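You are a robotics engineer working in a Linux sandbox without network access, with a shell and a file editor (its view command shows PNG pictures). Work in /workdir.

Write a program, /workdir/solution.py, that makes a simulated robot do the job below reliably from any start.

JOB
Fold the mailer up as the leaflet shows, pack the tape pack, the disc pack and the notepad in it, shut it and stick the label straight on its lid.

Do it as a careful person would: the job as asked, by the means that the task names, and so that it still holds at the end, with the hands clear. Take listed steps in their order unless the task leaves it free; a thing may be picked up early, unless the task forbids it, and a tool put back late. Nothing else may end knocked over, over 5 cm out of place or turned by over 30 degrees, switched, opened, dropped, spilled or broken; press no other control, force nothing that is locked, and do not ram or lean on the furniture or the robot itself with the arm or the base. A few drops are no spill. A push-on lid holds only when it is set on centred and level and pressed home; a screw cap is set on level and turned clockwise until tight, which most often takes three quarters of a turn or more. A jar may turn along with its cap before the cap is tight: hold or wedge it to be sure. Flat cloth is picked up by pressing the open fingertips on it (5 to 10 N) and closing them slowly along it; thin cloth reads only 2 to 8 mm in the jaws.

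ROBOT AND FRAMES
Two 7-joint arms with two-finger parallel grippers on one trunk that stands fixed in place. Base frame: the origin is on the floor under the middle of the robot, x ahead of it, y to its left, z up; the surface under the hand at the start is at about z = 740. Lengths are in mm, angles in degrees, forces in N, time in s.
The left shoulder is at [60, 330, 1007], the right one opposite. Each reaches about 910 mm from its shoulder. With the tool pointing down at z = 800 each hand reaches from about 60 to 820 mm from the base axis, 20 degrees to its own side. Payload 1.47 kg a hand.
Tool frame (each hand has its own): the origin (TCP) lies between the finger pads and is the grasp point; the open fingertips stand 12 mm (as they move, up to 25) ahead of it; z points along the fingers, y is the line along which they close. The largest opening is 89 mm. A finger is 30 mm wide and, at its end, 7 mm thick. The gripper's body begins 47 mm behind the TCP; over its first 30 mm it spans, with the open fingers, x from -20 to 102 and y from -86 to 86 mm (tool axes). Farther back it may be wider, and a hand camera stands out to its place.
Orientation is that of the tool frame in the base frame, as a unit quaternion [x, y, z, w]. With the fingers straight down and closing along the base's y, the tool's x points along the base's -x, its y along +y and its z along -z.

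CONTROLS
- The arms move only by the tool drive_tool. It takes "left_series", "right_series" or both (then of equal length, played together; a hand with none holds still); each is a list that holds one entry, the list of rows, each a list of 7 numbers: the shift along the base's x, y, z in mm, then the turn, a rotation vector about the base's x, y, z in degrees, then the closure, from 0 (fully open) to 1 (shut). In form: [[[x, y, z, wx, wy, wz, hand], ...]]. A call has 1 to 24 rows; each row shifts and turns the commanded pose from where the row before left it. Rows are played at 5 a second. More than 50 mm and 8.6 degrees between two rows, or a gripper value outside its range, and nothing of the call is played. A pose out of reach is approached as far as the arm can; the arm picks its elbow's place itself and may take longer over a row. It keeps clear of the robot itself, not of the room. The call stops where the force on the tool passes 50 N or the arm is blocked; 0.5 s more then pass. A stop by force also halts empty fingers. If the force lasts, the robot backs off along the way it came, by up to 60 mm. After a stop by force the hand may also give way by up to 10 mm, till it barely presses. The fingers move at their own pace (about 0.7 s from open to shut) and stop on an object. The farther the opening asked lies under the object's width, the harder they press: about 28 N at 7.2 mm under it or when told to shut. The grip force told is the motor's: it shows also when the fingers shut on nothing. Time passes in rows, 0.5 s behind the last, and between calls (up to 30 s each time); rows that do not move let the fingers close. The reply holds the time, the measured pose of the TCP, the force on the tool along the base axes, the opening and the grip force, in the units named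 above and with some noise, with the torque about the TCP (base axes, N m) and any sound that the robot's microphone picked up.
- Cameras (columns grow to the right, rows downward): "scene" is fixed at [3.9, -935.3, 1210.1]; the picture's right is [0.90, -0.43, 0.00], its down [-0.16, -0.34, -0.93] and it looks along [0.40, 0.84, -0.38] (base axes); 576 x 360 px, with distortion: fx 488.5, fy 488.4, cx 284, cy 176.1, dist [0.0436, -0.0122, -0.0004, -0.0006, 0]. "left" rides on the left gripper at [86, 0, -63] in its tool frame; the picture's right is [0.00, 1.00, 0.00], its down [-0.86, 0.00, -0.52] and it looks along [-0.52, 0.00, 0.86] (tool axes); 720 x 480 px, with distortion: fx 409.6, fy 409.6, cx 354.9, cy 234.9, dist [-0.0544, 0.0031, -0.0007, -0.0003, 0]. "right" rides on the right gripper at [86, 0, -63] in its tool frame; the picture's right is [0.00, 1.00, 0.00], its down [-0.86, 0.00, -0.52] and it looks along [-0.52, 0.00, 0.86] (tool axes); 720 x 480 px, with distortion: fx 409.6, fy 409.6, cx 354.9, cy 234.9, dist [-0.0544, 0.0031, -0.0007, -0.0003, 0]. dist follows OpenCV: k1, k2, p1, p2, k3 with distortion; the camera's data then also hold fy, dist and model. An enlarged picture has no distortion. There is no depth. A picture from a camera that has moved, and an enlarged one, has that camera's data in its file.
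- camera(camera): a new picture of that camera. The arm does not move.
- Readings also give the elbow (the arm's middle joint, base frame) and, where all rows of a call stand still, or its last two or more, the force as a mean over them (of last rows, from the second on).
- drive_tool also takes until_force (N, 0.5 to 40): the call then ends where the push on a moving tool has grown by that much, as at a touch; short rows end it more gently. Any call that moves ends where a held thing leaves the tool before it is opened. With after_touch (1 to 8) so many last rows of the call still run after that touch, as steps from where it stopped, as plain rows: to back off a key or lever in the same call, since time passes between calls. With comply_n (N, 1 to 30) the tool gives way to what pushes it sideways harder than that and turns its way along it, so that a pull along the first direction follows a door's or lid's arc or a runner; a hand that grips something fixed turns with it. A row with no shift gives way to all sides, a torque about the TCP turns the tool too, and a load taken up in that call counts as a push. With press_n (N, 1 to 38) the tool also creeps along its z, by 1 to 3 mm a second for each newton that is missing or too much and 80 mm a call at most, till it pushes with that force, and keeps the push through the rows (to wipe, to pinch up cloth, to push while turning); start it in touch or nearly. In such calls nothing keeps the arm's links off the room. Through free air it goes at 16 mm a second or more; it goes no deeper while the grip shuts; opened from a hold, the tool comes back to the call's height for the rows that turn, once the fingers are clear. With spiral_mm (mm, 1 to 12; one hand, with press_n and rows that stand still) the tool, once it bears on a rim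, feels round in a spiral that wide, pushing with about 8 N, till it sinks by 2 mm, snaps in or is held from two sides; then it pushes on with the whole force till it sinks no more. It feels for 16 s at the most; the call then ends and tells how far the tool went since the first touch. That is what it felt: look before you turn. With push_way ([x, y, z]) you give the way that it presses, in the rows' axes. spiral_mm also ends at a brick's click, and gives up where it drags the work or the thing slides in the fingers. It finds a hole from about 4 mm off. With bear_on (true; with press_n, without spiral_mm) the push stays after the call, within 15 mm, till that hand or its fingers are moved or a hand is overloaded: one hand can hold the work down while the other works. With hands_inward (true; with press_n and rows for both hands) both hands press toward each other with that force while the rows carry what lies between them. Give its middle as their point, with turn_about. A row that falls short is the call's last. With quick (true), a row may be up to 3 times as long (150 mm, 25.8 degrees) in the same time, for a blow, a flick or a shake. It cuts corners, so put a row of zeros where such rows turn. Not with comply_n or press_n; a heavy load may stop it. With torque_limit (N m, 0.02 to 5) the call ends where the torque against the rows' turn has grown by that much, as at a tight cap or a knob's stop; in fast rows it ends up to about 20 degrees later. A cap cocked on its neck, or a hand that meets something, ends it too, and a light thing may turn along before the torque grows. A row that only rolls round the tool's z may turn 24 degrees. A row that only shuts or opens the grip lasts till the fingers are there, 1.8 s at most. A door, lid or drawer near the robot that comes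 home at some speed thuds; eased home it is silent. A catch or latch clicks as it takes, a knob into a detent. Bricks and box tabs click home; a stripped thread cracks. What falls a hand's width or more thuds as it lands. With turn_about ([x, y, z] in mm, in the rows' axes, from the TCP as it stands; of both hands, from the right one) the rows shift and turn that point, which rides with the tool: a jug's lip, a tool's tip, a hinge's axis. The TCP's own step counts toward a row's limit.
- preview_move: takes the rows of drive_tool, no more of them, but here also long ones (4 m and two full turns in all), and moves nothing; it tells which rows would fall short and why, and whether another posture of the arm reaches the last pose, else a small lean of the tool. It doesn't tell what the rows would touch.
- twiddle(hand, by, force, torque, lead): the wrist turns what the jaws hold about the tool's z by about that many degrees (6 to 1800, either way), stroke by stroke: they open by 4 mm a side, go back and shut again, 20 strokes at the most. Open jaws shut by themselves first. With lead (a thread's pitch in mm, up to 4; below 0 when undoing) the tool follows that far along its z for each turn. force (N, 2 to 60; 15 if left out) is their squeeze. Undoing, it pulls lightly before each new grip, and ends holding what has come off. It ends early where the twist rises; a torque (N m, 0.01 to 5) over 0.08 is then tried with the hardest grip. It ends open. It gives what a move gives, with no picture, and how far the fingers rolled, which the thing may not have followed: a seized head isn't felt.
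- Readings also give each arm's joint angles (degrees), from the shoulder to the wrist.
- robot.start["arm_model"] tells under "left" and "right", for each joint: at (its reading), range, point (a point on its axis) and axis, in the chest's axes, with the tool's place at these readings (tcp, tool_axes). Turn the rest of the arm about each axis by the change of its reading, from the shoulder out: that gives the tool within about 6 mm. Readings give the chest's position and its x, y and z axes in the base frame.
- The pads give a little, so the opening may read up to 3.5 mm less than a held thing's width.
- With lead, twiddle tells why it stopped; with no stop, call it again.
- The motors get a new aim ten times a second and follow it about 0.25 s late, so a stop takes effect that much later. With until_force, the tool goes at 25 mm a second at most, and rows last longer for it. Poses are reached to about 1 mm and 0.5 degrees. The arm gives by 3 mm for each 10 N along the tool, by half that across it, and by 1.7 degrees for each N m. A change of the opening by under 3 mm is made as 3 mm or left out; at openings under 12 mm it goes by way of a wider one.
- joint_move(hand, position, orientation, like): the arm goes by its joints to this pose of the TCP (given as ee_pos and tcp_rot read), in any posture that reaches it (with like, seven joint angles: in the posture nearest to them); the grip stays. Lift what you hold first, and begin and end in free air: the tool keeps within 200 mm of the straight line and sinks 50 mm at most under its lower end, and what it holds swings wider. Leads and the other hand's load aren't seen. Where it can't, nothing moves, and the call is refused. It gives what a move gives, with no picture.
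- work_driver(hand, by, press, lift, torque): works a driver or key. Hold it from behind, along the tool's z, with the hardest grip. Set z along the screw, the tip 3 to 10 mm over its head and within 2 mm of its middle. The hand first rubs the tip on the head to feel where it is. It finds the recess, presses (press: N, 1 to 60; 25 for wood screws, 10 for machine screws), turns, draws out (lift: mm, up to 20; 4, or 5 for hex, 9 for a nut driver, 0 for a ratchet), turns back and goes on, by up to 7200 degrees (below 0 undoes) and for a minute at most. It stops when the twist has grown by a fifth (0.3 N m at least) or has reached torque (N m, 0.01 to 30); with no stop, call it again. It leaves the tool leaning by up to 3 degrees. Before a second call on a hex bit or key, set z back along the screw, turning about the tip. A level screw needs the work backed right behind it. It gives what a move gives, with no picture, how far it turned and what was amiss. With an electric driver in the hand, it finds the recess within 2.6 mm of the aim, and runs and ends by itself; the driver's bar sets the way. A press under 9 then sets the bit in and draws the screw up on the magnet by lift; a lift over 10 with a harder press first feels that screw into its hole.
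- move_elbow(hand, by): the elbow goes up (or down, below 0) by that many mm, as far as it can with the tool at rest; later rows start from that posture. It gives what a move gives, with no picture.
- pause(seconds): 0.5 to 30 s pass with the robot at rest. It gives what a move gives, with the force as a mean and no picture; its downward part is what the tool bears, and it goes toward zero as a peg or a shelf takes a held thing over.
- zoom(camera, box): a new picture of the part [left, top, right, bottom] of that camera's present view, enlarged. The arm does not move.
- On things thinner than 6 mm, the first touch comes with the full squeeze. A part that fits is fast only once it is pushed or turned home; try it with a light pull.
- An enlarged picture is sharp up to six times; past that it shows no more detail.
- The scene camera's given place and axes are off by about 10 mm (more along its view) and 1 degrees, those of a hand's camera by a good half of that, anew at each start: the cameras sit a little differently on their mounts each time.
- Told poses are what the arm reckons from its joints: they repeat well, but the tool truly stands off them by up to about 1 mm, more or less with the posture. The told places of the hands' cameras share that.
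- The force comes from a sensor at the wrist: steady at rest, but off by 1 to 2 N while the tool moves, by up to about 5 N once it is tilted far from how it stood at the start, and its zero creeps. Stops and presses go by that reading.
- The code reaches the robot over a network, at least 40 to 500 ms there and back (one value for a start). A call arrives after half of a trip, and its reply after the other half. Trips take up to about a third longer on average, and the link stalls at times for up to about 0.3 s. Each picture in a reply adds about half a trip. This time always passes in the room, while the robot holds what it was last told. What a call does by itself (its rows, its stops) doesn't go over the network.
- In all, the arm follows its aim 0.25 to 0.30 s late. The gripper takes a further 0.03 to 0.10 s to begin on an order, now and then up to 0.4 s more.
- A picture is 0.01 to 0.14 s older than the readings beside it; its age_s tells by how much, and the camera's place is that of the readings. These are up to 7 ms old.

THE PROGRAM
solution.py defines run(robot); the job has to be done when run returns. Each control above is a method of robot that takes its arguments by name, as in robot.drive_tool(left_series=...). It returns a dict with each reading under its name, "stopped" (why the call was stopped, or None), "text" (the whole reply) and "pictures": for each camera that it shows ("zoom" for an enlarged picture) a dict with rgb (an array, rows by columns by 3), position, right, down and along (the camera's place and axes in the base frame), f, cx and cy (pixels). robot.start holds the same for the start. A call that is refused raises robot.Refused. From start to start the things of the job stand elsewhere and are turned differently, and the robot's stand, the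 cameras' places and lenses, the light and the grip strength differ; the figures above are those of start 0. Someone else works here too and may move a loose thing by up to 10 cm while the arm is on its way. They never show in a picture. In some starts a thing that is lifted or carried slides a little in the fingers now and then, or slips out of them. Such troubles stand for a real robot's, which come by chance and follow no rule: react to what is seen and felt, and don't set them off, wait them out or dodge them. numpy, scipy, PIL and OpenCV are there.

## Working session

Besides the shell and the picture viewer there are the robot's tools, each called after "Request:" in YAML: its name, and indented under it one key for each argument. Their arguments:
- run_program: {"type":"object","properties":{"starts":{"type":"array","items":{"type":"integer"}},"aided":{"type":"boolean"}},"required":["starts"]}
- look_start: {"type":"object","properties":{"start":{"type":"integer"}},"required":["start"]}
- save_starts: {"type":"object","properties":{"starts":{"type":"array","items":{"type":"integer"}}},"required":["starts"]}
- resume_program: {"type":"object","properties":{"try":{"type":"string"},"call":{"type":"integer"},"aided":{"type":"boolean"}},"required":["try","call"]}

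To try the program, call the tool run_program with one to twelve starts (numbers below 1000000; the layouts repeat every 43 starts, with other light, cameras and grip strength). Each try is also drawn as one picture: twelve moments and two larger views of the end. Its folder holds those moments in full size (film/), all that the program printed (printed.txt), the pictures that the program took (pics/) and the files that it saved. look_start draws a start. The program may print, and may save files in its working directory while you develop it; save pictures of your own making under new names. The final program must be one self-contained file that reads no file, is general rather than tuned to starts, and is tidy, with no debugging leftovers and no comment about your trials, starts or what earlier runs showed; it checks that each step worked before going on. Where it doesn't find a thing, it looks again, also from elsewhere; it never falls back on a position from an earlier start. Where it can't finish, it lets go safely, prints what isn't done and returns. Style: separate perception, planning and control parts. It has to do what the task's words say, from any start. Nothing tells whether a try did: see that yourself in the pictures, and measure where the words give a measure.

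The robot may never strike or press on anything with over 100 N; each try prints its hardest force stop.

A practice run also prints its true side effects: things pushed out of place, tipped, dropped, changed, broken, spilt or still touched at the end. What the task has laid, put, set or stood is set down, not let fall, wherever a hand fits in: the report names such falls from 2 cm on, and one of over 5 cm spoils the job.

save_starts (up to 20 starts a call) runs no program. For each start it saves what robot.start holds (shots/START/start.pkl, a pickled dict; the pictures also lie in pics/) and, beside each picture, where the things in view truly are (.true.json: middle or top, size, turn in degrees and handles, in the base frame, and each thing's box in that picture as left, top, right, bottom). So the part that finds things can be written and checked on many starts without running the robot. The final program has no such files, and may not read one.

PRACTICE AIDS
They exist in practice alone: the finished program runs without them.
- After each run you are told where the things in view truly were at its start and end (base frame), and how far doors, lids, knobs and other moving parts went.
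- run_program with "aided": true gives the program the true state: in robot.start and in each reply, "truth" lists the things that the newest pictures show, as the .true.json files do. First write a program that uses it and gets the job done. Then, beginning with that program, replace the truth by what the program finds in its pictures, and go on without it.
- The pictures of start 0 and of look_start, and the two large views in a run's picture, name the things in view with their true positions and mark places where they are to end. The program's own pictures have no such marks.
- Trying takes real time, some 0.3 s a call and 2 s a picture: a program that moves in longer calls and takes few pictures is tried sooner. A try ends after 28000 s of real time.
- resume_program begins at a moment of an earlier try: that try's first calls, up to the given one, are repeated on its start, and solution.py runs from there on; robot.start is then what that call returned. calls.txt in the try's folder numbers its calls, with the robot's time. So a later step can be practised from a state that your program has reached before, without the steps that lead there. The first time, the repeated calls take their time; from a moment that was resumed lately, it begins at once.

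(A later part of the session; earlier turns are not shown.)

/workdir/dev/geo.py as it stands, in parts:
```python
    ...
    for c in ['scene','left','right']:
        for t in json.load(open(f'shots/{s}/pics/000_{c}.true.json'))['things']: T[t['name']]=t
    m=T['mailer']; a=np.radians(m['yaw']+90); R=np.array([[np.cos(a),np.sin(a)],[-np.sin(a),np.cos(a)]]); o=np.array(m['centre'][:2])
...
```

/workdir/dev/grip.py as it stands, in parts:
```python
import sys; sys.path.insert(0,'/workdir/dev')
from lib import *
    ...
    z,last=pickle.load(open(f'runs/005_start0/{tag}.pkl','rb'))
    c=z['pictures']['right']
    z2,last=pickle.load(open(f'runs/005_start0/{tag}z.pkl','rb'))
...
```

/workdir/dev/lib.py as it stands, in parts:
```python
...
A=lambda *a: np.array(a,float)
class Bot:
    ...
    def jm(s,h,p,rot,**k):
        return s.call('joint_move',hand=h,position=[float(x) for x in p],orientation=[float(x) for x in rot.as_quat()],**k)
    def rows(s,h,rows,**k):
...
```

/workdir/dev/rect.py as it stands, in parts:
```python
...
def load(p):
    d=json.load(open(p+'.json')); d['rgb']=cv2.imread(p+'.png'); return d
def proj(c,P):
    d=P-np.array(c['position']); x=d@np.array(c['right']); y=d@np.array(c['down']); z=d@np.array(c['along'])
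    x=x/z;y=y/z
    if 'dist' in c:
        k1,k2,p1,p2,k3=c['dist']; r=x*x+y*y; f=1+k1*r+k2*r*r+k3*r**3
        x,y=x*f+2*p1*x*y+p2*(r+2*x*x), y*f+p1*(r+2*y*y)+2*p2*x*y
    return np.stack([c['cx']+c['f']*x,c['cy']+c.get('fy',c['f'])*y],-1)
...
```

Request:
resume_program:
  try: "runs/013_start5"
  call: 27
  aided: true

```text
start 5: the program ran to its end; ended at 141 s after 52 calls; force stops 0; side effects: parcel is still touched; parcel front is still touched; picture: runs/014_start5/film.png
truly, at the start (base frame, mm): mailer middle [486.0, -121.0, 741.0], turned -93.0 degrees; tape pack middle [420.0, 291.0, 756.0], turned -91.0 degrees; mailer inside top [490.0, -121.0, 743.0], turned -93.0 degrees; disc pack middle [520.0, 284.0, 756.0], turned -98.0 degrees; notepad middle [620.0, 277.0, 756.0], turned -89.0 degrees; label middle [393.0, -451.0, 815.0], turned -116.0 degrees; mailer right front ear middle [382.0, -243.0, 741.0], turned to -0.0 degrees (shut 90.0, open 0.0); mailer front wall middle [388.0, -115.0, 741.0], turned to 0.0 degrees (shut 90.0, open 0.0); mailer right outer wall middle [477.0, -261.0, 741.0], turned to 0.0 degrees (shut 90.0, open 0.0); mailer right wall top middle [475.0, -300.0, 741.0], turned to 0.0 degrees (shut 90.0, open 0.0); mailer right inner wall middle [473.0, -340.0, 741.0], turned to 0.0 degrees (shut 90.0, open 0.0); mailer right back ear middle [575.0, -254.0, 741.0], turned to 0.0 degrees (shut 90.0, open 0.0); mailer back wall middle [584.0, -127.0, 741.0], turned to -0.0 degrees (shut 90.0, open 0.0); mailer left front ear middle [397.0, 12.0, 741.0], turned to -0.0 degrees (shut 90.0, open 0.0); goods board middle [520.0, 284.0, 744.0], turned -94.0 degrees; mailer left inner wall middle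 [498.0, 98.0, 741.0], turned to 0.0 degrees (shut 90.0, open 0.0)
truly, at the end (base frame, mm): mailer middle [500.0, -119.0, 741.0], turned -87.0 degrees; tape pack middle [420.0, 291.0, 756.0], turned -91.0 degrees; mailer inside top [504.0, -119.0, 743.0], turned -87.0 degrees; disc pack middle [520.0, 284.0, 756.0], turned -98.0 degrees; notepad middle [620.0, 277.0, 756.0], turned -89.0 degrees; label middle [393.0, -451.0, 815.0], turned -116.0 degrees; mailer front wall middle [449.0, -122.0, 776.0], turned to 107.6 degrees (shut 90.0, open 0.0); mailer back wall middle [598.0, -115.0, 741.0], turned to 0.0 degrees (shut 90.0, open 0.0); mailer left back ear middle [590.0, 13.0, 742.0], turned to 0.0 degrees (shut 90.0, open 0.0); mailer right front ear middle [439.0, -244.0, 780.0], turned to -36.6 degrees (shut 90.0, open 0.0); mailer left outer wall middle [493.0, 21.0, 741.0], turned to 0.0 degrees (shut 90.0, open 0.0); mailer left front ear middle [427.0, 0.0, 780.0], turned to -36.6 degrees (shut 90.0, open 0.0); mailer left wall top middle [491.0, 60.0, 742.0], turned to -0.0 degrees (shut 90.0, open 0.0); mailer right outer wall middle [506.0, -259.0, 742.0], turned to -0.0 degrees (shut 90.0, open 0.0); mailer lid middle [694.0, -110.0, 741.0], turned to -0.0 degrees (shut 90.0, open 0.0); mailer left lid wing middle [688.0, 9.0, 742.0], turned to 0.0 degrees (shut 90.0, open 0.0)
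truly, parts that move: mailer right front ear turns from 90 (shut) to 0 (open) degrees: -0 at the start, -70.9 to -0 on the way, -36.6 at the end; mailer front wall turns from 90 (shut) to 0 (open) degrees: 0 at the start, 0 to 159.1 on the way, 107.6 at the end; mailer right outer wall turns from 90 (shut) to 0 (open) degrees: 0 at the start, 0 to 0 on the way, -0 at the end; mailer right wall top turns from 90 (shut) to 0 (open) degrees: 0 at the start, 0 to 0 on the way, 0 at the end; mailer right inner wall turns from 90 (shut) to 0 (open) degrees: 0 at the start, 0 to 0 on the way, 0 at the end; mailer right back ear turns from 90 (shut) to 0 (open) degrees: 0 at the start, 0 to 0 on the way, 0 at the end; mailer back wall turns from 90 (shut) to 0 (open) degrees: -0 at the start, -0 to -0 on the way, 0 at the end; mailer left front ear turns from 90 (shut) to 0 (open) degrees: -0 at the start, -70.9 to -0 on the way, -36.6 at the end
63.7 [7.  1.1 1. ]
rest [-99.9 -41.1  45.2] [-0.8  0.7  0.9] [ 3.8  2.  25.2] FW 63.2 [7.  1.1 1. ]
125 [-39.2 -41.6  45.7] [-1.9  1.   2.7] [ 3.8  1.9 25. ] FW 118.0 [7.  1.1 1. ]
held [-39.2 -41.7  45.7] [-1.7  0.8  2.6] [ 3.9  2.1 25.1] FW 118.0 [7.  1.1 1. ]
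   back 115 [-47.2 -41.9  48.9] [-1.9 -0.4  1.6] [ 3.9  1.9 25. ] FW 109.4 [7.  1.1 1. ]
   back 105 [-55.7 -41.   52.5] [-1.7  0.6  0.4] [ 4.   1.7 24.6] FW 100.8 [7.  1.1 1. ]
   back 95 [-64.2 -41.1  53.7] [-0.5  0.5  1.3] [ 3.9  1.9 24.9] FW 92.8 [7.  1.1 1. ]
   back 85 [-73.3 -41.   53.9] [-0.6  1.2  0.6] [ 3.7  2.  25.1] FW 85.3 [7.  1.1 1. ]
   back 75 [-89.8 -41.4  44.9] [0.1 0.5 1.1] [ 3.8  2.1 25.3] FW 72.1 [7.  1.1 1. ]
rest [-89.8 -41.6  44.9] [-0.5  0.1  1. ] [ 3.8  2.1 25.2] FW 72.1 [7.  1.1 1. ]
150 [-22.8 -40.7  31.7] [-3.2  2.1  8. ] [ 3.7  1.8 25. ] FW 139.2 [7.  1.1 1. ]
held [-22.8 -40.7  31.7] [-3.3  2.3  7.9] [ 3.9  1.7 24.9] FW 139.2 [7.  1.1 1. ]
   back 140 [-28.4 -41.5  36.2] [-1.1  1.4  2.7] [ 3.8  1.7 25. ] FW 132.2 [7.  1.1 1. ]
   back 130 [-35.9 -42.3  41.6] [-1.2 -0.   1. ] [ 3.6  1.9 25.2] FW 122.7 [7.  1.1 1. ]
   back 120 [-43.  -41.8  47.1] [-0.5  0.4  1.1] [ 3.5  2.2 25.3] FW 114.1 [7.  1.1 1. ]
   back 110 [-50.5 -41.3  50.5] [-0.9  1.3  0.7] [ 3.5  2.  25.3] FW 105.9 [7.  1.1 1. ]
   back 100 [-60.  -42.1  52.7] [-0.9  0.2  1.3] [ 3.6  1.9 25.3] FW 97.0 [7.  1.1 1. ]
   back 90 [-68.3 -41.3  53.3] [-0.6  0.8  0.7] [ 3.4  1.8 25.3] FW 89.1 [7.  1.1 1. ]
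   back 80 [-77.4 -41.5  52.1] [-0.2  0.6  0.6] [ 3.5  1.8 25.3] FW 82.0 [7.  1.1 1. ]
rest [-77.5 -41.5  51.9] [-0.6  0.5  0.5] [ 3.3  2.  25.5] FW 81.9 [7.  1.1 1. ]
172 [-14.8 -41.1  17.6] [-3.   1.4 14. ] [ 3.9  1.8 24.8] FW 158.7 [7.  1.1 1. ]
held [-14.7 -41.   17.4] [-2.7  1.5 13.6] [ 3.8  1.7 24.9] FW 159.1 [7.  1.1 1. ]
   back 162 [-16.4 -41.   21.5] [0.1 1.7 6.2] [ 3.6  1.8 24.9] FW 154.2 [7.  1.1 1. ]
   back 152 [-21.6 -42.   27.2] [-0.1  0.8  3. ] [ 3.6  2.  25.2] FW 145.7 [7.  1.1 1. ]
   back 142 [-28.1 -41.6  34.2] [-1.   0.7  1.8] [ 3.4  2.  25. ] FW 133.7 [7.  1.1 1. ]
   back 132 [-33.8 -41.6  40.5] [-1.   1.1  1.1] [ 3.3  1.9 25.1] FW 125.2 [7.  1.1 1. ]
   back 122 [-41.  -41.7  45.9] [-0.7  1.   0.5] [ 3.3  1.9 25.2] FW 116.3 [7.  1.1 1. ]
   back 112 [-49.3 -41.3  49.8] [-0.2  1.1  0.8] [ 3.4  2.  25.2] FW 107.4 [7.  1.1 1. ]
rest [-49.3 -41.4  49.7] [-0.8  1.4  1.1] [ 3.1  1.9 25.4] FW 107.5 [7.  1.1 1. ]
rest [-49.3 -41.5  49.7] [-0.8  0.5  1.1] [ 3.   2.1 25.5] FW 107.6 [7.  1.1 1. ]
```

```bash
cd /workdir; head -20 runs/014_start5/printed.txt
```

```text
[6] hold L[37.8 54.3  6.6] F[-1.6  2.  25.8] R[-159.9  -40.7   15.8] F[-0.1  0.5  0.5] | FW=26 M=[-2.  2.  1.] yaw -91.0 tilt 0
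 [-91.  -40.5  45.9] [-3.7  0.9  1.5] [ 4.4  2.  25. ] FW 71.0 [7.  1.1 1. ]
80 [-78.5 -40.5  52.4] [-2.8  1.1  0.3] [ 4.3  2.  25.1] FW 81.2 [7.  1.1 2. ]
held [-78.4 -40.5  52.5] [-2.6  1.1  0.3] [ 4.2  1.8 24.9] FW 81.2 [7.  1.1 2. ]
   back 70 [-94.9 -40.8  46. ] [-1.6  0.5  0.6] [ 4.4  1.8 24.8] FW 67.7 [7.  1.1 1. ]
   back 60 [-104.6  -41.3   45.8] [-0.9  1.   0.4] [ 4.   2.3 25.1] FW 59.1 [7.  1.1 1. ]
rest [-104.8  -41.3   45.7] [-1.1  0.3  0.8] [ 4.1  2.1 25.3] FW 58.9 [7.  1.1 1. ]
105 [-56.1 -40.3  52.7] [-2.8  1.9  1.2] [ 4.   1.8 25. ] FW 100.4 [7.  1.1 1. ]
held [-56.  -40.3  52.7] [-2.6  1.9  1.2] [ 4.1  1.9 25. ] FW 100.5 [7.  1.1 1. ]
   back 95 [-65.1 -41.3  53.6] [-2.3  0.4  0.4] [ 4.6  1.9 24.2] FW 92.0 [7.  1.1 1. ]
   back 85 [-73.3 -41.2  53.5] [-1.1  0.7  0.2] [ 4.   1.9 24.7] FW 85.2 [7.  1.1 1. ]
   back 75 [-89.7 -41.4  45.3] [-1.   1.1  0.9] [ 4.1  1.9 25.1] FW 72.0 [7.  1.1 1. ]
   back 65 [-99.6 -41.3  45.8] [-0.3  0.9  0.8] [ 3.8  1.8 25. ] FW 63.7 [7.  1.1 1. ]
rest [-99.9 -41.1  45.2] [-0.8  0.7  0.9] [ 3.8  2.  25.2] FW 63.2 [7.  1.1 1. ]
125 [-39.2 -41.6  45.7] [-1.9  1.   2.7] [ 3.8  1.9 25. ] FW 118.0 [7.  1.1 1. ]
held [-39.2 -41.7  45.7] [-1.7  0.8  2.6] [ 3.9  2.1 25.1] FW 118.0 [7.  1.1 1. ]
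   back 115 [-47.2 -41.9  48.9] [-1.9 -0.4  1.6] [ 3.9  1.9 25. ] FW 109.4 [7.  1.1 1. ]
   back 105 [-55.7 -41.   52.5] [-1.7  0.6  0.4] [ 4.   1.7 24.6] FW 100.8 [7.  1.1 1. ]
   back 95 [-64.2 -41.1  53.7] [-0.5  0.5  1.3] [ 3.9  1.9 24.9] FW 92.8 [7.  1.1 1. ]
   back 85 [-73.3 -41.   53.9] [-0.6  1.2  0.6] [ 3.7  2.  25.1] FW 85.3 [7.  1.1 1. ]
```

View /workdir/runs/014_start5/film.png

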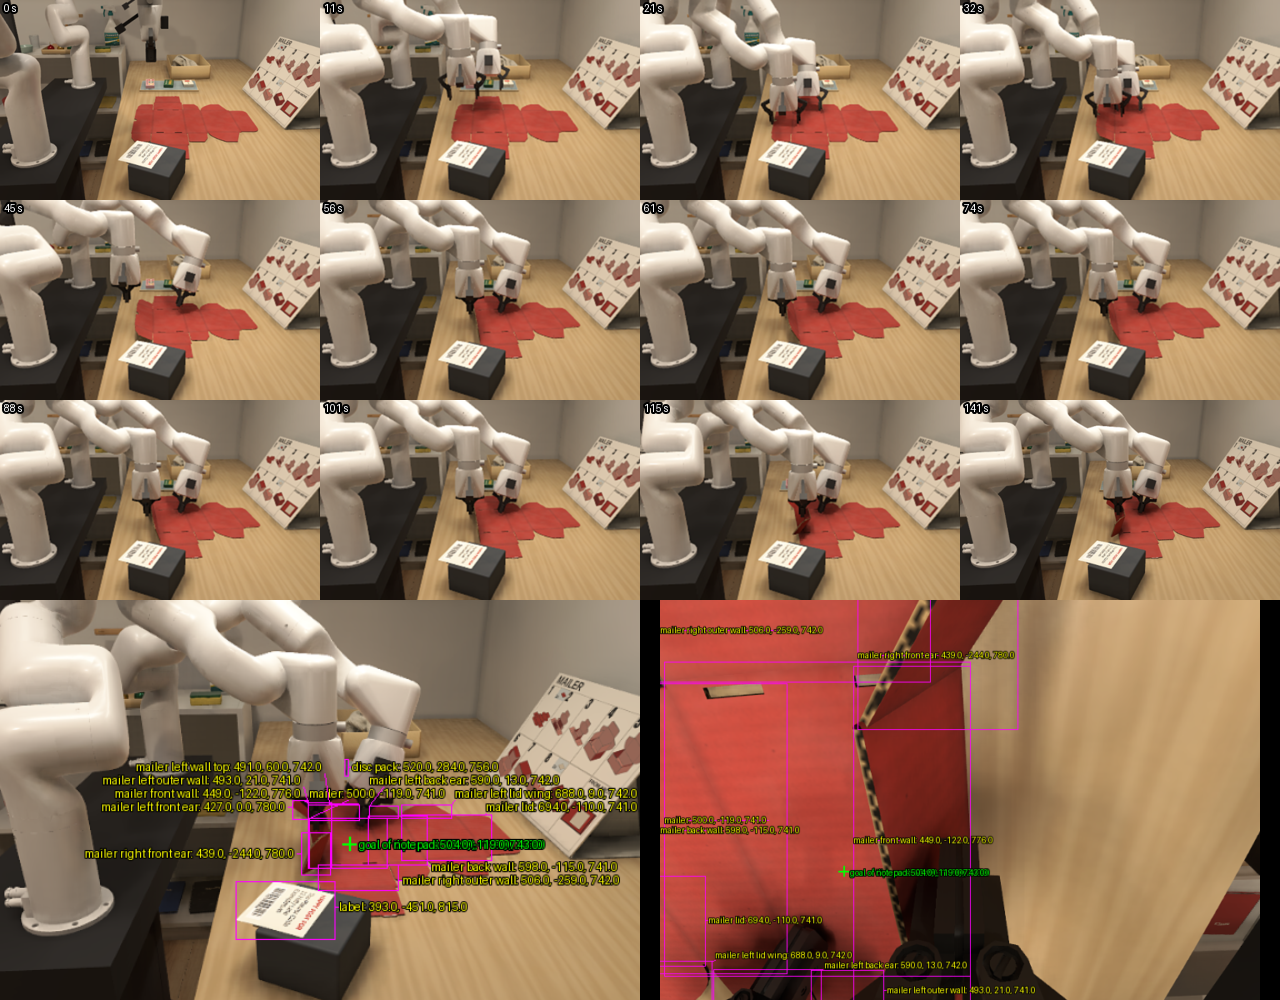

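```bash
cd /workdir; cat > dev/layouts.py <<'EOF'
import sys; sys.path.insert(0,'/workdir/dev')
from lib import *
from rect import proj
outs=[]
k=0.2
for s in range(43):
    st=pickle.load(open(f'shots/{s}/start.pkl','rb'))
    T={}
    for c in ['scene','left','right']:
        for t in json.load(open(f'shots/{s}/pics/000_{c}.true.json'))['things']: T[t['name']]=t
    Y,X=np.meshgrid(np.arange(650,-700,-1/k),np.arange(1080,80,-1/k))
    P=np.stack([X,Y,X*0+741],-1)
    c=st['pictures']['scene']; uv=proj(c,P).astype(np.float32)
    out=np.ascontiguousarray(cv2.remap(c['rgb'],uv[...,0],uv[...,1],cv2.INTER_AREA)[...,::-1])
    f=lambda p:(int((650-p[1])*k),int((1080-p[0])*k))
    for n,t in T.items():
        if 'size' in t and 'centre' in t:
            a=np.radians(t['yaw']);u=A(np.cos(a),np.sin(a))*t['size'][0]/2;v=A(-np.sin(a),np.cos(a))*t['size'][1]/2;c0=A(*t['centre'][:2])
            cv2.polylines(out,[np.array([f(c0+u+v),f(c0+u-v),f(c0-u-v),f(c0-u+v)])],True,(255,255,0),1)
    for x in (200,800): cv2.line(out,f((x,650)),f((x,-700)),(0,255,0),1)
    cv2.putText(out,str(s),(3,15),0,.5,(255,255,255),2)
    outs.append(out)
    if 'label feeder' in T and s<12: print(s,T['label feeder'],T['label']['centre'],T['label']['yaw'])
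while len(outs)%7: outs.append(outs[0]*0)
cv2.imwrite('v/lay.png',np.vstack([np.hstack(outs[i:i+7]) for i in range(0,len(outs),7)]))
EOF
python3 dev/layouts.py; grep -l "label feeder" shots/*/pics/*.true.json
```

```text
shots/17/pics/000_left.true.json
shots/17/pics/000_right.true.json
shots/17/pics/000_scene.true.json
shots/20/pics/000_left.true.json
shots/20/pics/000_right.true.json
shots/20/pics/000_scene.true.json
shots/23/pics/000_left.true.json
shots/23/pics/000_right.true.json
shots/23/pics/000_scene.true.json
shots/41/pics/000_left.true.json
shots/41/pics/000_right.true.json
shots/41/pics/000_scene.true.json
```

View /workdir/v/lay.png

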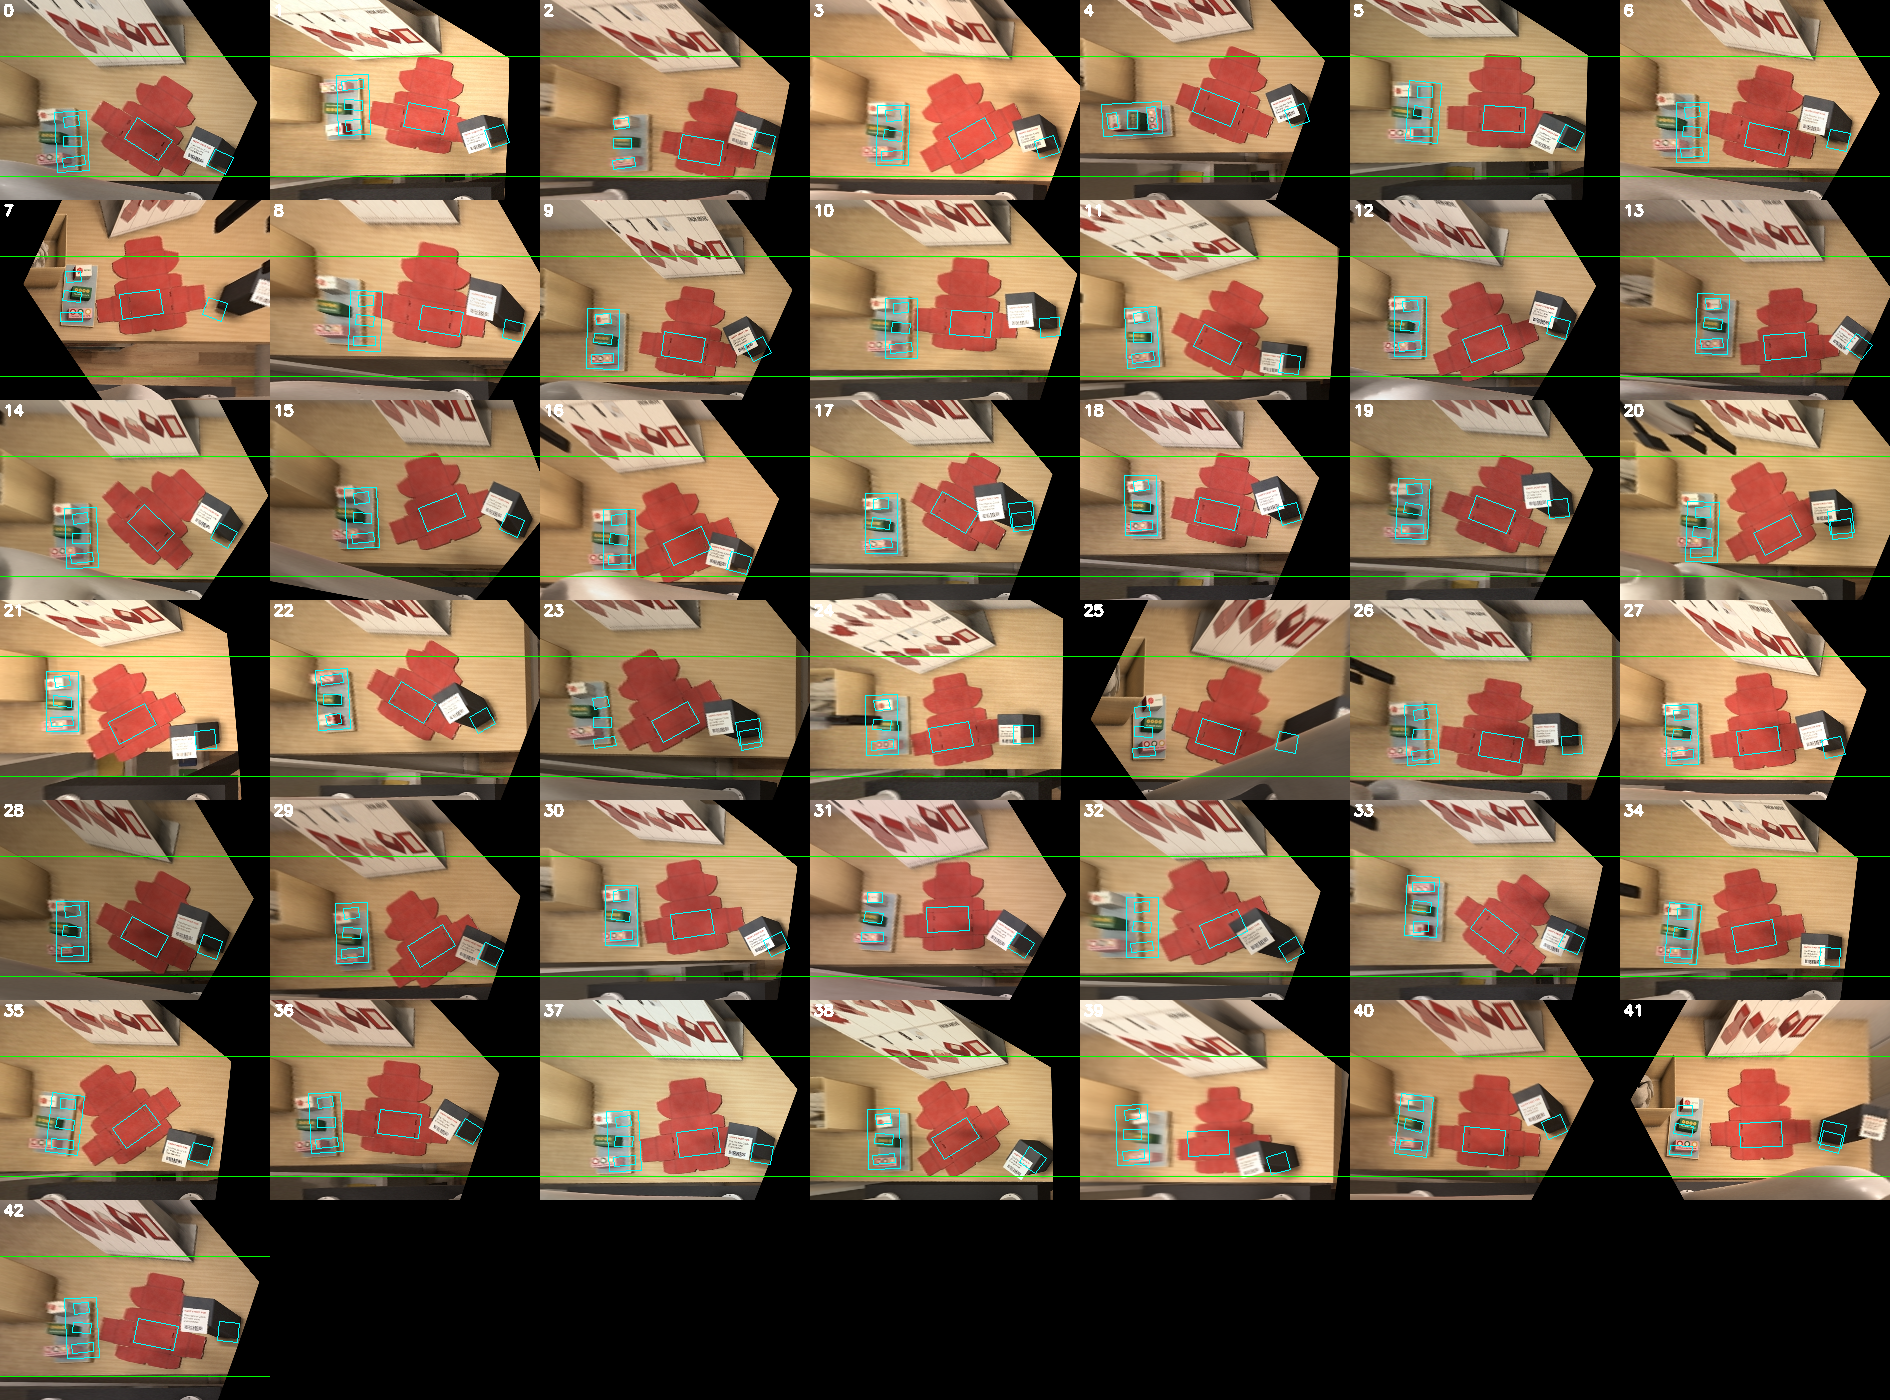

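```bash
cd /workdir
mkdir -p src; cat > src/a_base.py <<'EOF'
import cv2
import numpy as np
from scipy.spatial.transform import Rotation

# ---------------------------------------------------------------- geometry

LEFT, RIGHT = "left", "right"
SIDE = {LEFT: 1, RIGHT: -1}
OTHER = {LEFT: RIGHT, RIGHT: LEFT}
OPEN = 88.8
POINT_DOWN = Rotation.from_quat([0, 1, 0, 0])


class Failure(Exception):
    """A step did not work and cannot be put right."""


def vec(*values):
    return np.array(values, float)


def sin(degrees):
    return np.sin(np.radians(degrees))


def cos(degrees):
    return np.cos(np.radians(degrees))


def wrap(degrees, period=360):
    return (degrees + period / 2) % period - period / 2


def spin(axis, degrees):
    return Rotation.from_rotvec(np.asarray(axis, float) * degrees, degrees=True)


def about_z(degrees):
    return spin((0, 0, 1), degrees)


def steps(first, last, step):
    """Evenly spaced values from first to last, at most step apart."""
    return np.linspace(first, last, int(np.ceil(abs(last - first) / step)) + 1)


def reach(opening):
    """How far the fingertips stand ahead of the TCP at this opening."""
    return float(np.interp(opening, [0, 8.4, 22, 33, 44, 56, 67, 78, OPEN],
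                           [24.7, 25.5, 25.5, 25.1, 24.1, 22.3, 19.8, 16.6, 12.5]))


class Pose:
    """A hand's pose in the base frame.

    tip lies midway between the fingertips, heading is the side that the camera stands out to,
    and lean is a level vector: the way the wrist leans off the vertical, in degrees.
    """

    def __init__(self, tip, heading, lean=(0, 0), opening=0.0):
        self.tip = np.array(tip, float)
        self.heading = float(heading)
        self.lean = np.array(lean, float)
        self.opening = float(opening)

    @classmethod
    def of_tool(cls, tcp, rotation, opening, near):
        """The pose of a tool frame, with its heading within half a turn of near."""
        back = -rotation.apply([0, 0, 1])
        level = max(np.hypot(back[0], back[1]), 1e-9)
        lean = back[:2] / level * np.degrees(np.arctan2(level, back[2]))
        camera = (spin((-lean[1], lean[0], 0), 1).inv() * rotation).apply([1, 0, 0])
        heading = near + wrap(np.degrees(np.arctan2(camera[1], camera[0])) - near)
        return cls(tcp - back * reach(opening), heading, lean, opening)

    @property
    def rotation(self):
        return spin((-self.lean[1], self.lean[0], 0), 1) * about_z(self.heading + 180) * POINT_DOWN

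    @property
    def tcp(self):
        return self.tip - self.rotation.apply([0, 0, reach(self.opening)])

    def but(self, **changes):
        return Pose(**{**vars(self), **changes})

    def shifted(self, *shift):
        return self.but(tip=self.tip + np.ravel(shift))

    def backed(self, distance):
        return self.shifted(self.rotation.apply([0, 0, -distance]))

    def turned(self, point, turn):
        """This pose carried round a point by a rotation."""
        heading = self.heading + turn.as_rotvec(degrees=True)[2]
        return Pose.of_tool(point + turn.apply(self.tcp - point), turn * self.rotation, self.opening, heading)

    def towards(self, other, part):
        return Pose(*(mine + (theirs - mine) * part
                      for mine, theirs in zip(vars(self).values(), vars(other).values())))


class Frame:
    """A level frame: an origin and the heading of its x axis."""

    def __init__(self, origin, heading):
        self.origin = np.array(origin, float)
        self.heading = float(heading)

    def way(self, *local):
        return about_z(self.heading).apply(np.ravel(local))

    def point(self, *local):
        return self.origin + self.way(*local)

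    def local(self, points):
        return about_z(-self.heading).apply(np.asarray(points, float) - self.origin)

    def pose(self, hand, tip, turn, lean=(0, 0), opening=0.0):
        """A hand's pose given in this frame.

        At turn 0 the camera stands out toward -x, at 90 toward the other arm, at 180 toward +x
        and at 270 toward the hand's own side, which is the range that its wrist can roll through.
        """
        return Pose(self.point(tip), self.heading + 180 + SIDE[hand] * turn, self.way(*lean, 0)[:2], opening)

    def pad_pose(self, hand, point, facing, turn, lean=(0, 0), opening=OPEN):
        """A pose with the tip of one pad at a point: the pad whose face looks along facing."""
        pose = self.pose(hand, point, turn, lean, opening)
        across = pose.rotation.apply([0, 1, 0])
        return pose.shifted(across * np.sign(across @ self.way(facing)) * opening / 2)
EOF
cat > src/d_control.py <<'EOF'

# ---------------------------------------------------------------- control: the arms

class Arms:
    """Moves the two hands through poses and keeps track of what they were last told."""

    ROW_TIME = 0.2
    ROWS_A_CALL = 24

    def __init__(self, robot):
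        self.robot = robot
        self.reading = robot.start
        self.aim = {hand: Pose((0, 0, 0), 180, opening=OPEN) for hand in SIDE}
        for hand in SIDE:
            self.aim[hand] = self.measured(hand)

    def call(self, control, **arguments):
        reply = getattr(self.robot, control)(**arguments)
        if "left_ee_pos" in reply:
            self.reading = reply
        return reply

    def measured(self, hand):
        aim = self.aim[hand]
        return Pose.of_tool(np.array(self.reading[hand + "_ee_pos"]),
                            Rotation.from_quat(self.reading[hand + "_tcp_rot"]), aim.opening, aim.heading)

    def force(self, hand):
        return np.array(self.reading[hand + "_wrist_force"])

    def width(self, hand):
        return self.reading[hand + "_grip_width"]

    def rows(self, paths, speed):
        """The poses that each hand passes through, row by row."""
        now = {hand: self.aim[hand] for hand in paths}
        series = {hand: [] for hand in paths}
        for index in range(max(map(len, paths.values()))):
            goal = {hand: path[min(index, len(path) - 1)] for hand, path in paths.items()}
            count = 1
            for hand in paths:
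                a, b = now[hand], goal[hand]
                turn = abs(b.heading - a.heading) + np.linalg.norm(b.lean - a.lean)
                length = np.linalg.norm(b.tip - a.tip) / (speed * self.ROW_TIME)
                count = max(count, length, turn / 8, abs(b.opening - a.opening) / 25)
            count = int(np.ceil(count - 1e-6))
            for hand in paths:
                series[hand] += [now[hand].towards(goal[hand], (k + 1) / count) for k in range(count)]
            now = goal
        return series

    @staticmethod
    def row(before, after):
        turn = (after.rotation * before.rotation.inv()).as_rotvec(degrees=True)
        closure = np.clip(1 - after.opening / OPEN, 0, 1)
        return [float(value) for value in (*(after.tcp - before.tcp), *turn, closure)]

    def drive(self, paths, speed=180, **options):
        """Play one path for each given hand. Returns why it was stopped, or None."""
        series = self.rows(paths, speed)
        for first in range(0, len(next(iter(series.values()))), self.ROWS_A_CALL):
            arguments = {}
            for hand, poses in series.items():
                poses = [self.aim[hand]] + poses[first:first + self.ROWS_A_CALL]
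                arguments[hand + "_series"] = [[self.row(a, b) for a, b in zip(poses, poses[1:])]]
                self.aim[hand] = poses[-1]
            stopped = self.call("drive_tool", **arguments, **options)["stopped"]
            if stopped or options:
                for hand in series:
                    self.aim[hand] = self.measured(hand)
            if stopped:
                return stopped
        return None

    def move(self, hand, *poses, speed=180):
        self.move_both({hand: poses}, speed)

    def move_both(self, paths, speed=180):
        stopped = self.drive(paths, speed)
        if stopped:
            raise Failure("a move was " + stopped)

    def shift(self, hand, *shift, speed=180):
        self.move(hand, self.aim[hand].shifted(*shift), speed=speed)

    def jaws(self, hand, opening):
        """Open or shut the fingers with the wrist at rest. Returns the width that they came to."""
        aim = self.aim[hand]
        after = Pose.of_tool(aim.tcp, aim.rotation, opening, aim.heading)
        self.call("drive_tool", **{hand + "_series": [[self.row(after, after)]]})
        self.aim[hand] = after
        return self.width(hand)

    def touch(self, hand, shift, force=2.0, speed=12):
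        """Go along a shift until something is felt. Returns whether it was."""
        return self.drive({hand: [self.aim[hand].shifted(shift)]}, speed, until_force=force) is not None

    def press(self, hand, poses, way, force, speed=20, **options):
        """Go through poses while pushing along way."""
        way = [float(value) for value in np.asarray(way) / np.linalg.norm(way)]
        return self.drive({hand: poses}, speed, press_n=force, push_way=way, **options)

    def bear(self, hand, force, way=(0, 0, -1)):
        """Push, and keep pushing until this hand is moved again."""
        self.press(hand, [self.aim[hand]] * 4, way, force, bear_on=True)
EOF
cat > dev/drv.py <<'EOF'
"""development driver: truth, checkpoints, debug pictures"""
import pickle, os, numpy as np, cv2
np.set_printoptions(precision=1,suppress=True,linewidth=220)
class Dev:
    def __init__(s,robot,offset=0):
        s.r=robot; s.start=robot.start; s.Refused=robot.Refused; s.n=offset; s.T={}; s.seen=set(); s.note(robot.start); s.k=0
    def note(s,r):
        if r.get('truth'):
            s.seen={t['name'] for t in r['truth']}
            for t in r['truth']: s.T[t['name']]=t
    def __getattr__(s,name):
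        def f(**k):
            s.n+=1
            r=getattr(s.r,name)(**k); s.note(r)
            if name in('drive_tool','joint_move','pause'):
                extra=[l for l in r['text'].split('\n') if not l.startswith(('time','left_','right_','chest','left joints','right joints')) and 'as much as was asked' not in l]
                if extra: print('   >>',s.n,' | '.join(extra)[:260])
            return r
        return f
SHORT={'front wall':'F','back wall':'B','lid':'Lid','tuck flap':'T'}
def angles(d):
    o=[]
    for n,t in sorted(d.T.items()):
        if 'now' in t and abs(t['now'])>.9:
            m=n[7:]; o.append(SHORT.get(m) or m[0]+''.join(w[0] for w in m.split()[1:]).upper())
            o[-1]+=('=' if n in d.seen else '?')+'%.0f'%t['now']
    return ' '.join(o)
EOF
cat > dev/build.py <<'EOF'
import sys,glob
# usage: build.py final | build.py dev/exp.py
src=''.join(open(f).read() for f in sorted(glob.glob('/workdir/src/*.py')))
if sys.argv[1]!='final': src+='\n\n'+open('/workdir/dev/hooks.py').read()+'\n'+open(sys.argv[1]).read()
compile(src,'solution.py','exec')
open('/workdir/solution.py','w').write(src)
EOF
cat > dev/hooks.py <<'EOF'
import sys; sys.path.insert(0,'/workdir/dev')
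from drv import *
class X:
    """experiment context"""
    def __init__(s,robot,resume=None):
        s.d=Dev(robot); s.arms=Arms(s.d); s.M=None; s.extra={}
        if resume:
            run,tag=resume; st=pickle.load(open(f'/workdir/runs/{run}/ck_{tag}.pkl','rb'))
            s.d.n=st['n']; s.d.T={**st['T'],**s.d.T}; s.arms.aim={h:Pose(**v) for h,v in st['aim'].items()}; s.M=Frame(**st['M']); s.extra=st.get('extra',{})
    def ck(s,tag):
        pickle.dump(dict(n=s.d.n,T=s.d.T,aim={h:vars(p) for h,p in s.arms.aim.items()},M=vars(s.M),extra=s.extra),open(f'ck_{tag}.pkl','wb')); print('CK',tag,s.d.n)
    def true_frame(s):
        T=s.d.T; m=T['mailer']; h=m['yaw']+90
        return Frame((m['centre'][0],m['centre'][1],740),h)
    def frame(s):
        s.M=s.true_frame(); return s.M
    def st(s,tag='',hands=(LEFT,RIGHT)):
        a=s.arms; M=s.M; m=s.d.T['mailer']
        hs=' '.join(f"{h[0].upper()}{M.local(a.measured(h).tip)} F{about_z(-M.heading).apply(a.force(h))} w{a.width(h):.0f}" for h in hands)
        print(f"{s.d.n} {tag}: {hs} | {angles(s.d)} | M{M.local(m['centre'])} {m['yaw']+90-M.heading:.0f} t{m['tilt']}")
    def joints(s): print('   J',s.arms.reading['left_joint angles'],s.arms.reading['right_joint angles'])
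    def snap(s,tag='',size=260,at=(0,0,60)):
        c=s.d.start['pictures'].get('scene') if s.d.start.get('pictures') else None
        if c is None or 'cam' in s.extra: c=s.extra['cam']
        s.extra['cam']={k:v for k,v in c.items() if k!='rgb'}
        v=s.M.point(at)-c['position']; z=v@c['along']; u=c['cx']+c['f']*(v@c['right'])/z; w=c['cy']+c['f']*(v@c['down'])/z; r=size*c['f']/z
        u=np.clip(u,r,576-r); w=np.clip(w,r*.625,360-r*.625)
        im=s.arms.call('zoom',camera='scene',box=[int(u-r),int(w-r*.625),int(u+r),int(w+r*.625)])['pictures']['zoom']['rgb']
        s.save(im,tag)
    def hand(s,h,tag=''):
        s.save(s.arms.call('camera',camera=h)['pictures'][h]['rgb'],tag)
    def save(s,im,tag):
        im=cv2.resize(np.ascontiguousarray(im[...,::-1]),(576,360),interpolation=cv2.INTER_AREA); cv2.putText(im,f'{s.d.n} {tag}',(4,18),0,.6,(0,255,255),2)
        s.d.k+=1; cv2.imwrite('dbg_%02d.png'%s.d.k,im)
EOF
cat > dev/mont.py <<'EOF'
import sys,glob,cv2,numpy as np
d=sorted(glob.glob('/workdir/runs/*'))[-1] if len(sys.argv)<2 or sys.argv[1]=='-' else glob.glob(f'/workdir/runs/{sys.argv[1]}*')[0]
f=sorted(glob.glob(d+'/dbg_*.png'))
if len(sys.argv)>2: f=eval('f['+sys.argv[2]+']')
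a=[cv2.imread(x) for x in f]; n=2 if len(a)<=4 else 3
while len(a)%n: a.append(a[0]*0)
m=np.vstack([np.hstack(a[i:i+n]) for i in range(0,len(a),n)])
if n==3: m=cv2.resize(m,None,fx=.85,fy=.85,interpolation=cv2.INTER_AREA)
cv2.imwrite('/workdir/v/m.png',m); print(d,len(f))
EOF
cat > dev/exp.py <<'EOF'
HX=61.5
def hold(x,h,pt,turn,lean,force=22,way=(0,0,-1),w=0):
    a=x.arms; p=x.M.pose(h,(pt[0],pt[1],14),turn,lean,w)
    a.move(h,p.shifted(0,0,110),p); a.touch(h,(0,0,-20)); a.bear(h,force,x.M.way(way))
def run(robot):
    x=X(robot); a=x.arms; M=x.frame()
    hp=M.pose(LEFT,(25,-25,14),225,(18,18))
    pad=lambda pt,w=OPEN,lean=-2.5: M.pad_pose(RIGHT,pt,(1,0,0),90,(lean,0),w)
    a.move_both({LEFT:[hp.shifted(0,0,200),hp],RIGHT:[pad((-140,-28,220)),pad((-140,-28,7))]})
    x.joints()
    a.touch(RIGHT,(0,0,-12)); x.st('table')
    a.touch(LEFT,(0,0,-20)); a.bear(LEFT,34,M.way(-.4,0,-1)); x.st('hold')
    a.press(RIGHT,[a.aim[RIGHT]]*8,M.way(1,0,-.1),14); x.st('edge')
    ang=0
    for nxt in (8,20,35,50,65):
        p=a.aim[RIGHT]; arc=lambda t: M.way(-73*cos(t),0,73*sin(t)); m=(ang+nxt)/2
        a.press(RIGHT,[p.shifted(arc(t)-arc(ang)) for t in steps(ang,nxt,1.5 if ang<10 else 3)[1:]],M.way(cos(m),0,-sin(m)),14); ang=nxt; x.st(nxt)
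    x.snap('lifted')
    a.move(RIGHT,pad((-120,-28,68)),pad((-150,-28,55)),pad((-150,-28,18),40,-35),speed=60); x.st('released')
    M=x.frame()
    def on(t,r=55): return (-HX-r*cos(t)-1.5*sin(t),-28,1.5+r*sin(t)-1.5*cos(t))
    a.move(RIGHT,*[pad(on(t),np.interp(t,[20,70],[40,24]),np.interp(t,[20,70],[-35,-8])) for t in steps(25,132,7)],speed=60); x.st('over'); x.snap('over')
    a.move(RIGHT,*[pad(on(t),24,-8) for t in steps(125,65,10)],speed=60); x.st('back')
    g=M.pose(RIGHT,(-HX-4,-28,48),90,(-5,0),24)
    a.move(RIGHT,g); a.jaws(RIGHT,0); x.st('gripped'); x.joints()
    a.move(LEFT,a.aim[LEFT].backed(150)); x.st('free'); x.snap('grip')
    x.ck('front')
EOF
python3 dev/build.py dev/exp.py
```

```text
(no output)
```

Request:
run_program:
  starts: [5]
  aided: true

```text
start 5: the program ran to its end; ended at 38 s after 20 calls; force stops 0; side effects: parcel front is still touched; picture: runs/015_start5/film.png
truly, at the start (base frame, mm): mailer middle [486.0, -121.0, 741.0], turned -93.0 degrees; tape pack middle [420.0, 291.0, 756.0], turned -91.0 degrees; mailer inside top [490.0, -121.0, 743.0], turned -93.0 degrees; disc pack middle [520.0, 284.0, 756.0], turned -98.0 degrees; notepad middle [620.0, 277.0, 756.0], turned -89.0 degrees; label middle [393.0, -451.0, 815.0], turned -116.0 degrees; mailer right front ear middle [382.0, -243.0, 741.0], turned to -0.0 degrees (shut 90.0, open 0.0); mailer front wall middle [388.0, -115.0, 741.0], turned to 0.0 degrees (shut 90.0, open 0.0); mailer right outer wall middle [477.0, -261.0, 741.0], turned to 0.0 degrees (shut 90.0, open 0.0); mailer right wall top middle [475.0, -300.0, 741.0], turned to 0.0 degrees (shut 90.0, open 0.0); mailer right inner wall middle [473.0, -340.0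, 741.0], turned to 0.0 degrees (shut 90.0, open 0.0); mailer right back ear middle [575.0, -254.0, 741.0], turned to 0.0 degrees (shut 90.0, open 0.0); mailer back wall middle [584.0, -127.0, 741.0], turned to -0.0 degrees (shut 90.0, open 0.0); mailer left front ear middle [397.0, 12.0, 741.0], turned to -0.0 degrees (shut 90.0, open 0.0); goods board middle [520.0, 284.0, 744.0], turned -94.0 degrees; mailer left inner wall middle [498.0, 98.0, 741.0], turned to 0.0 degrees (shut 90.0, open 0.0)
truly, at the end (base frame, mm): mailer middle [503.0, -124.0, 742.0], turned -93.0 degrees; tape pack middle [420.0, 291.0, 756.0], turned -91.0 degrees; mailer inside top [507.0, -124.0, 743.0], turned -93.0 degrees; disc pack middle [520.0, 284.0, 756.0], turned -98.0 degrees; notepad middle [620.0, 277.0, 756.0], turned -89.0 degrees; label middle [393.0, -451.0, 815.0], turned -116.0 degrees; mailer front wall middle [437.0, -121.0, 778.0], turned to 83.5 degrees (shut 90.0, open 0.0); mailer right front ear middle [431.0, -248.0, 777.0], turned to 0.0 degrees (shut 90.0, open 0.0); mailer back wall middle [601.0, -129.0, 742.0], turned to 0.2 degrees (shut 90.0, open 0.0); mailer right outer wall middle [496.0, -264.0, 742.0], turned to 0.0 degrees (shut 90.0, open 0.0); mailer left front ear middle [444.0, 7.0, 777.0], turned to 0.0 degrees (shut 90.0, open 0.0); mailer left back ear middle [606.0, -1.0, 742.0], turned to 0.1 degrees (shut 90.0, open 0.0); mailer left outer wall middle [510.0, 16.0, 742.0], turned to 0.0 degrees (shut 90.0, open 0.0); mailer right wall top middle [494.0, -304.0, 742.0], turned to -0.0 degrees (shut 90.0, open 0.0); mailer lid middle [697.0, -134.0, 742.0], turned to 0.0 degrees (shut 90.0, open 0.0); mailer left wall top middle [512.0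, 56.0, 742.0], turned to -0.0 degrees (shut 90.0, open 0.0)
truly, parts that move: mailer right front ear turns from 90 (shut) to 0 (open) degrees: -0 at the start, -0 to -0 on the way, 0 at the end; mailer front wall turns from 90 (shut) to 0 (open) degrees: 0 at the start, 0 to 130.1 on the way, 83.5 at the end; mailer right outer wall turns from 90 (shut) to 0 (open) degrees: 0 at the start, 0 to 0 on the way, 0 at the end; mailer right wall top turns from 90 (shut) to 0 (open) degrees: 0 at the start, 0 to 0 on the way, -0 at the end; mailer right inner wall turns from 90 (shut) to 0 (open) degrees: 0 at the start, 0 to 0 on the way, 0 at the end; mailer right back ear turns from 90 (shut) to 0 (open) degrees: 0 at the start, 0 to 0 on the way, 0 at the end; mailer back wall turns from 90 (shut) to 0 (open) degrees: -0 at the start, -0 to 0.2 on the way, 0.2 at the end; mailer left front ear turns from 90 (shut) to 0 (open) degrees: -0 at the start, -0 to -0 on the way, 0 at the end
   J [43.5, 54.0, -8.7, 69.6, 35.5, 66.2, 62.5] [62.5, 8.7, -30.7, 150.0, 8.2, 20.7, -62.3]
3 table: L[ 24.6 -25.2  15. ] F[-0.1  0.5  0.2] w0 R[-95.  -26.9   1.9] F[0.5 0.7 1. ] w89 |  | M[0. 0. 1.] 0 t0
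5 hold: L[ 24.5 -25.1   8.2] F[-2.8  8.8 28.4] w0 R[-96.4 -26.8   2.1] F[0.3 0.8 0.3] w89 |  | M[0. 0. 1.] 0 t0
6 edge: L[ 25.2 -25.6   7.8] F[-1.6 10.4 36.1] w0 R[-89. -27.   1.] F[-13.1   0.4   7.2] w89 |  | M[ 1.1 -0.9  1. ] 0 t0
7 8: L[ 26.6 -26.3   7.7] F[ 0.9  8.2 34.8] w0 R[-87.2 -27.9   7.7] F[-13.4  -0.2   0.2] w89 | F=5 | M[ 2.  -0.9  1. ] 0 t0
8 20: L[ 27.1 -26.6   7.7] F[ 2.2  7.1 34. ] w0 R[-83.7 -28.4  21.7] F[-13.9  -1.6   0.5] w89 | F=16 | M[ 2.1 -1.9  1. ] 0 t0
9 35: L[ 27.1 -26.7   7.7] F[ 2.5  6.6 33.9] w0 R[-74.3 -28.3  41. ] F[-14.6  -2.2   5.7] w89 | F=34 | M[ 3.1 -1.8  1. ] 0 t0
10 50: L[ 27.1 -26.6   8. ] F[ 4.2  6.2 33.9] w0 R[-61.  -28.4  56.2] F[-15.3  -4.6   7.2] w89 | F=49 | M[ 3.1 -1.8  1. ] 0 t0
11 65: L[ 27.5 -26.2   8.4] F[10.4  4.2 32. ] w0 R[-50.  -28.5  64.2] F[-21.6  -4.3   5.1] w89 | F=60 | M[ 3.1 -1.8  1. ] 0 t0
13 released: L[ 27.1 -26.7   7.8] F[ 2.3  6.9 34.2] w0 R[-122.2  -26.    34.2] F[0.2 3.1 0.3] w40 | F=26 | M[ 3.1 -1.8  1. ] 0 t0
14 over: L[ 24.7 -24.8   8.7] F[18.4 -1.3 28.2] w0 R[-10.2 -25.1  52.5] F[-30.3  -7.3  15.7] w22 | F=130 | M[0. 0. 1.] 0 t0
16 back: L[ 24.2 -24.8   7.9] F[ 2.4  6.9 34.2] w0 R[-62.2 -25.5  56.4] F[0.1 1.6 0.5] w24 | F=79 | M[0. 0. 1.] 0 t0
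18 gripped: L[ 24.2 -24.8   7.9] F[ 2.7  6.5 33.8] w0 R[-58.1 -25.6  52.3] F[-7.4  0.6  2.6] w6 | F=93 | M[0. 0. 1.] 0 t0
   J [43.9, 53.3, -8.5, 72.3, 36.0, 62.1, 61.1] [51.7, 2.1, -24.3, 144.2, -3.3, 29.7, -56.8]
19 free: L[ 52.6  23.3 115.8] F[ 0.1  0.1 -0.4] w0 R[-53.5 -26.1  52.2] F[-0.4  0.9  1.2] w3 | F=84 | M[14.  -0.3  2. ] 0 t0
CK front 20
```

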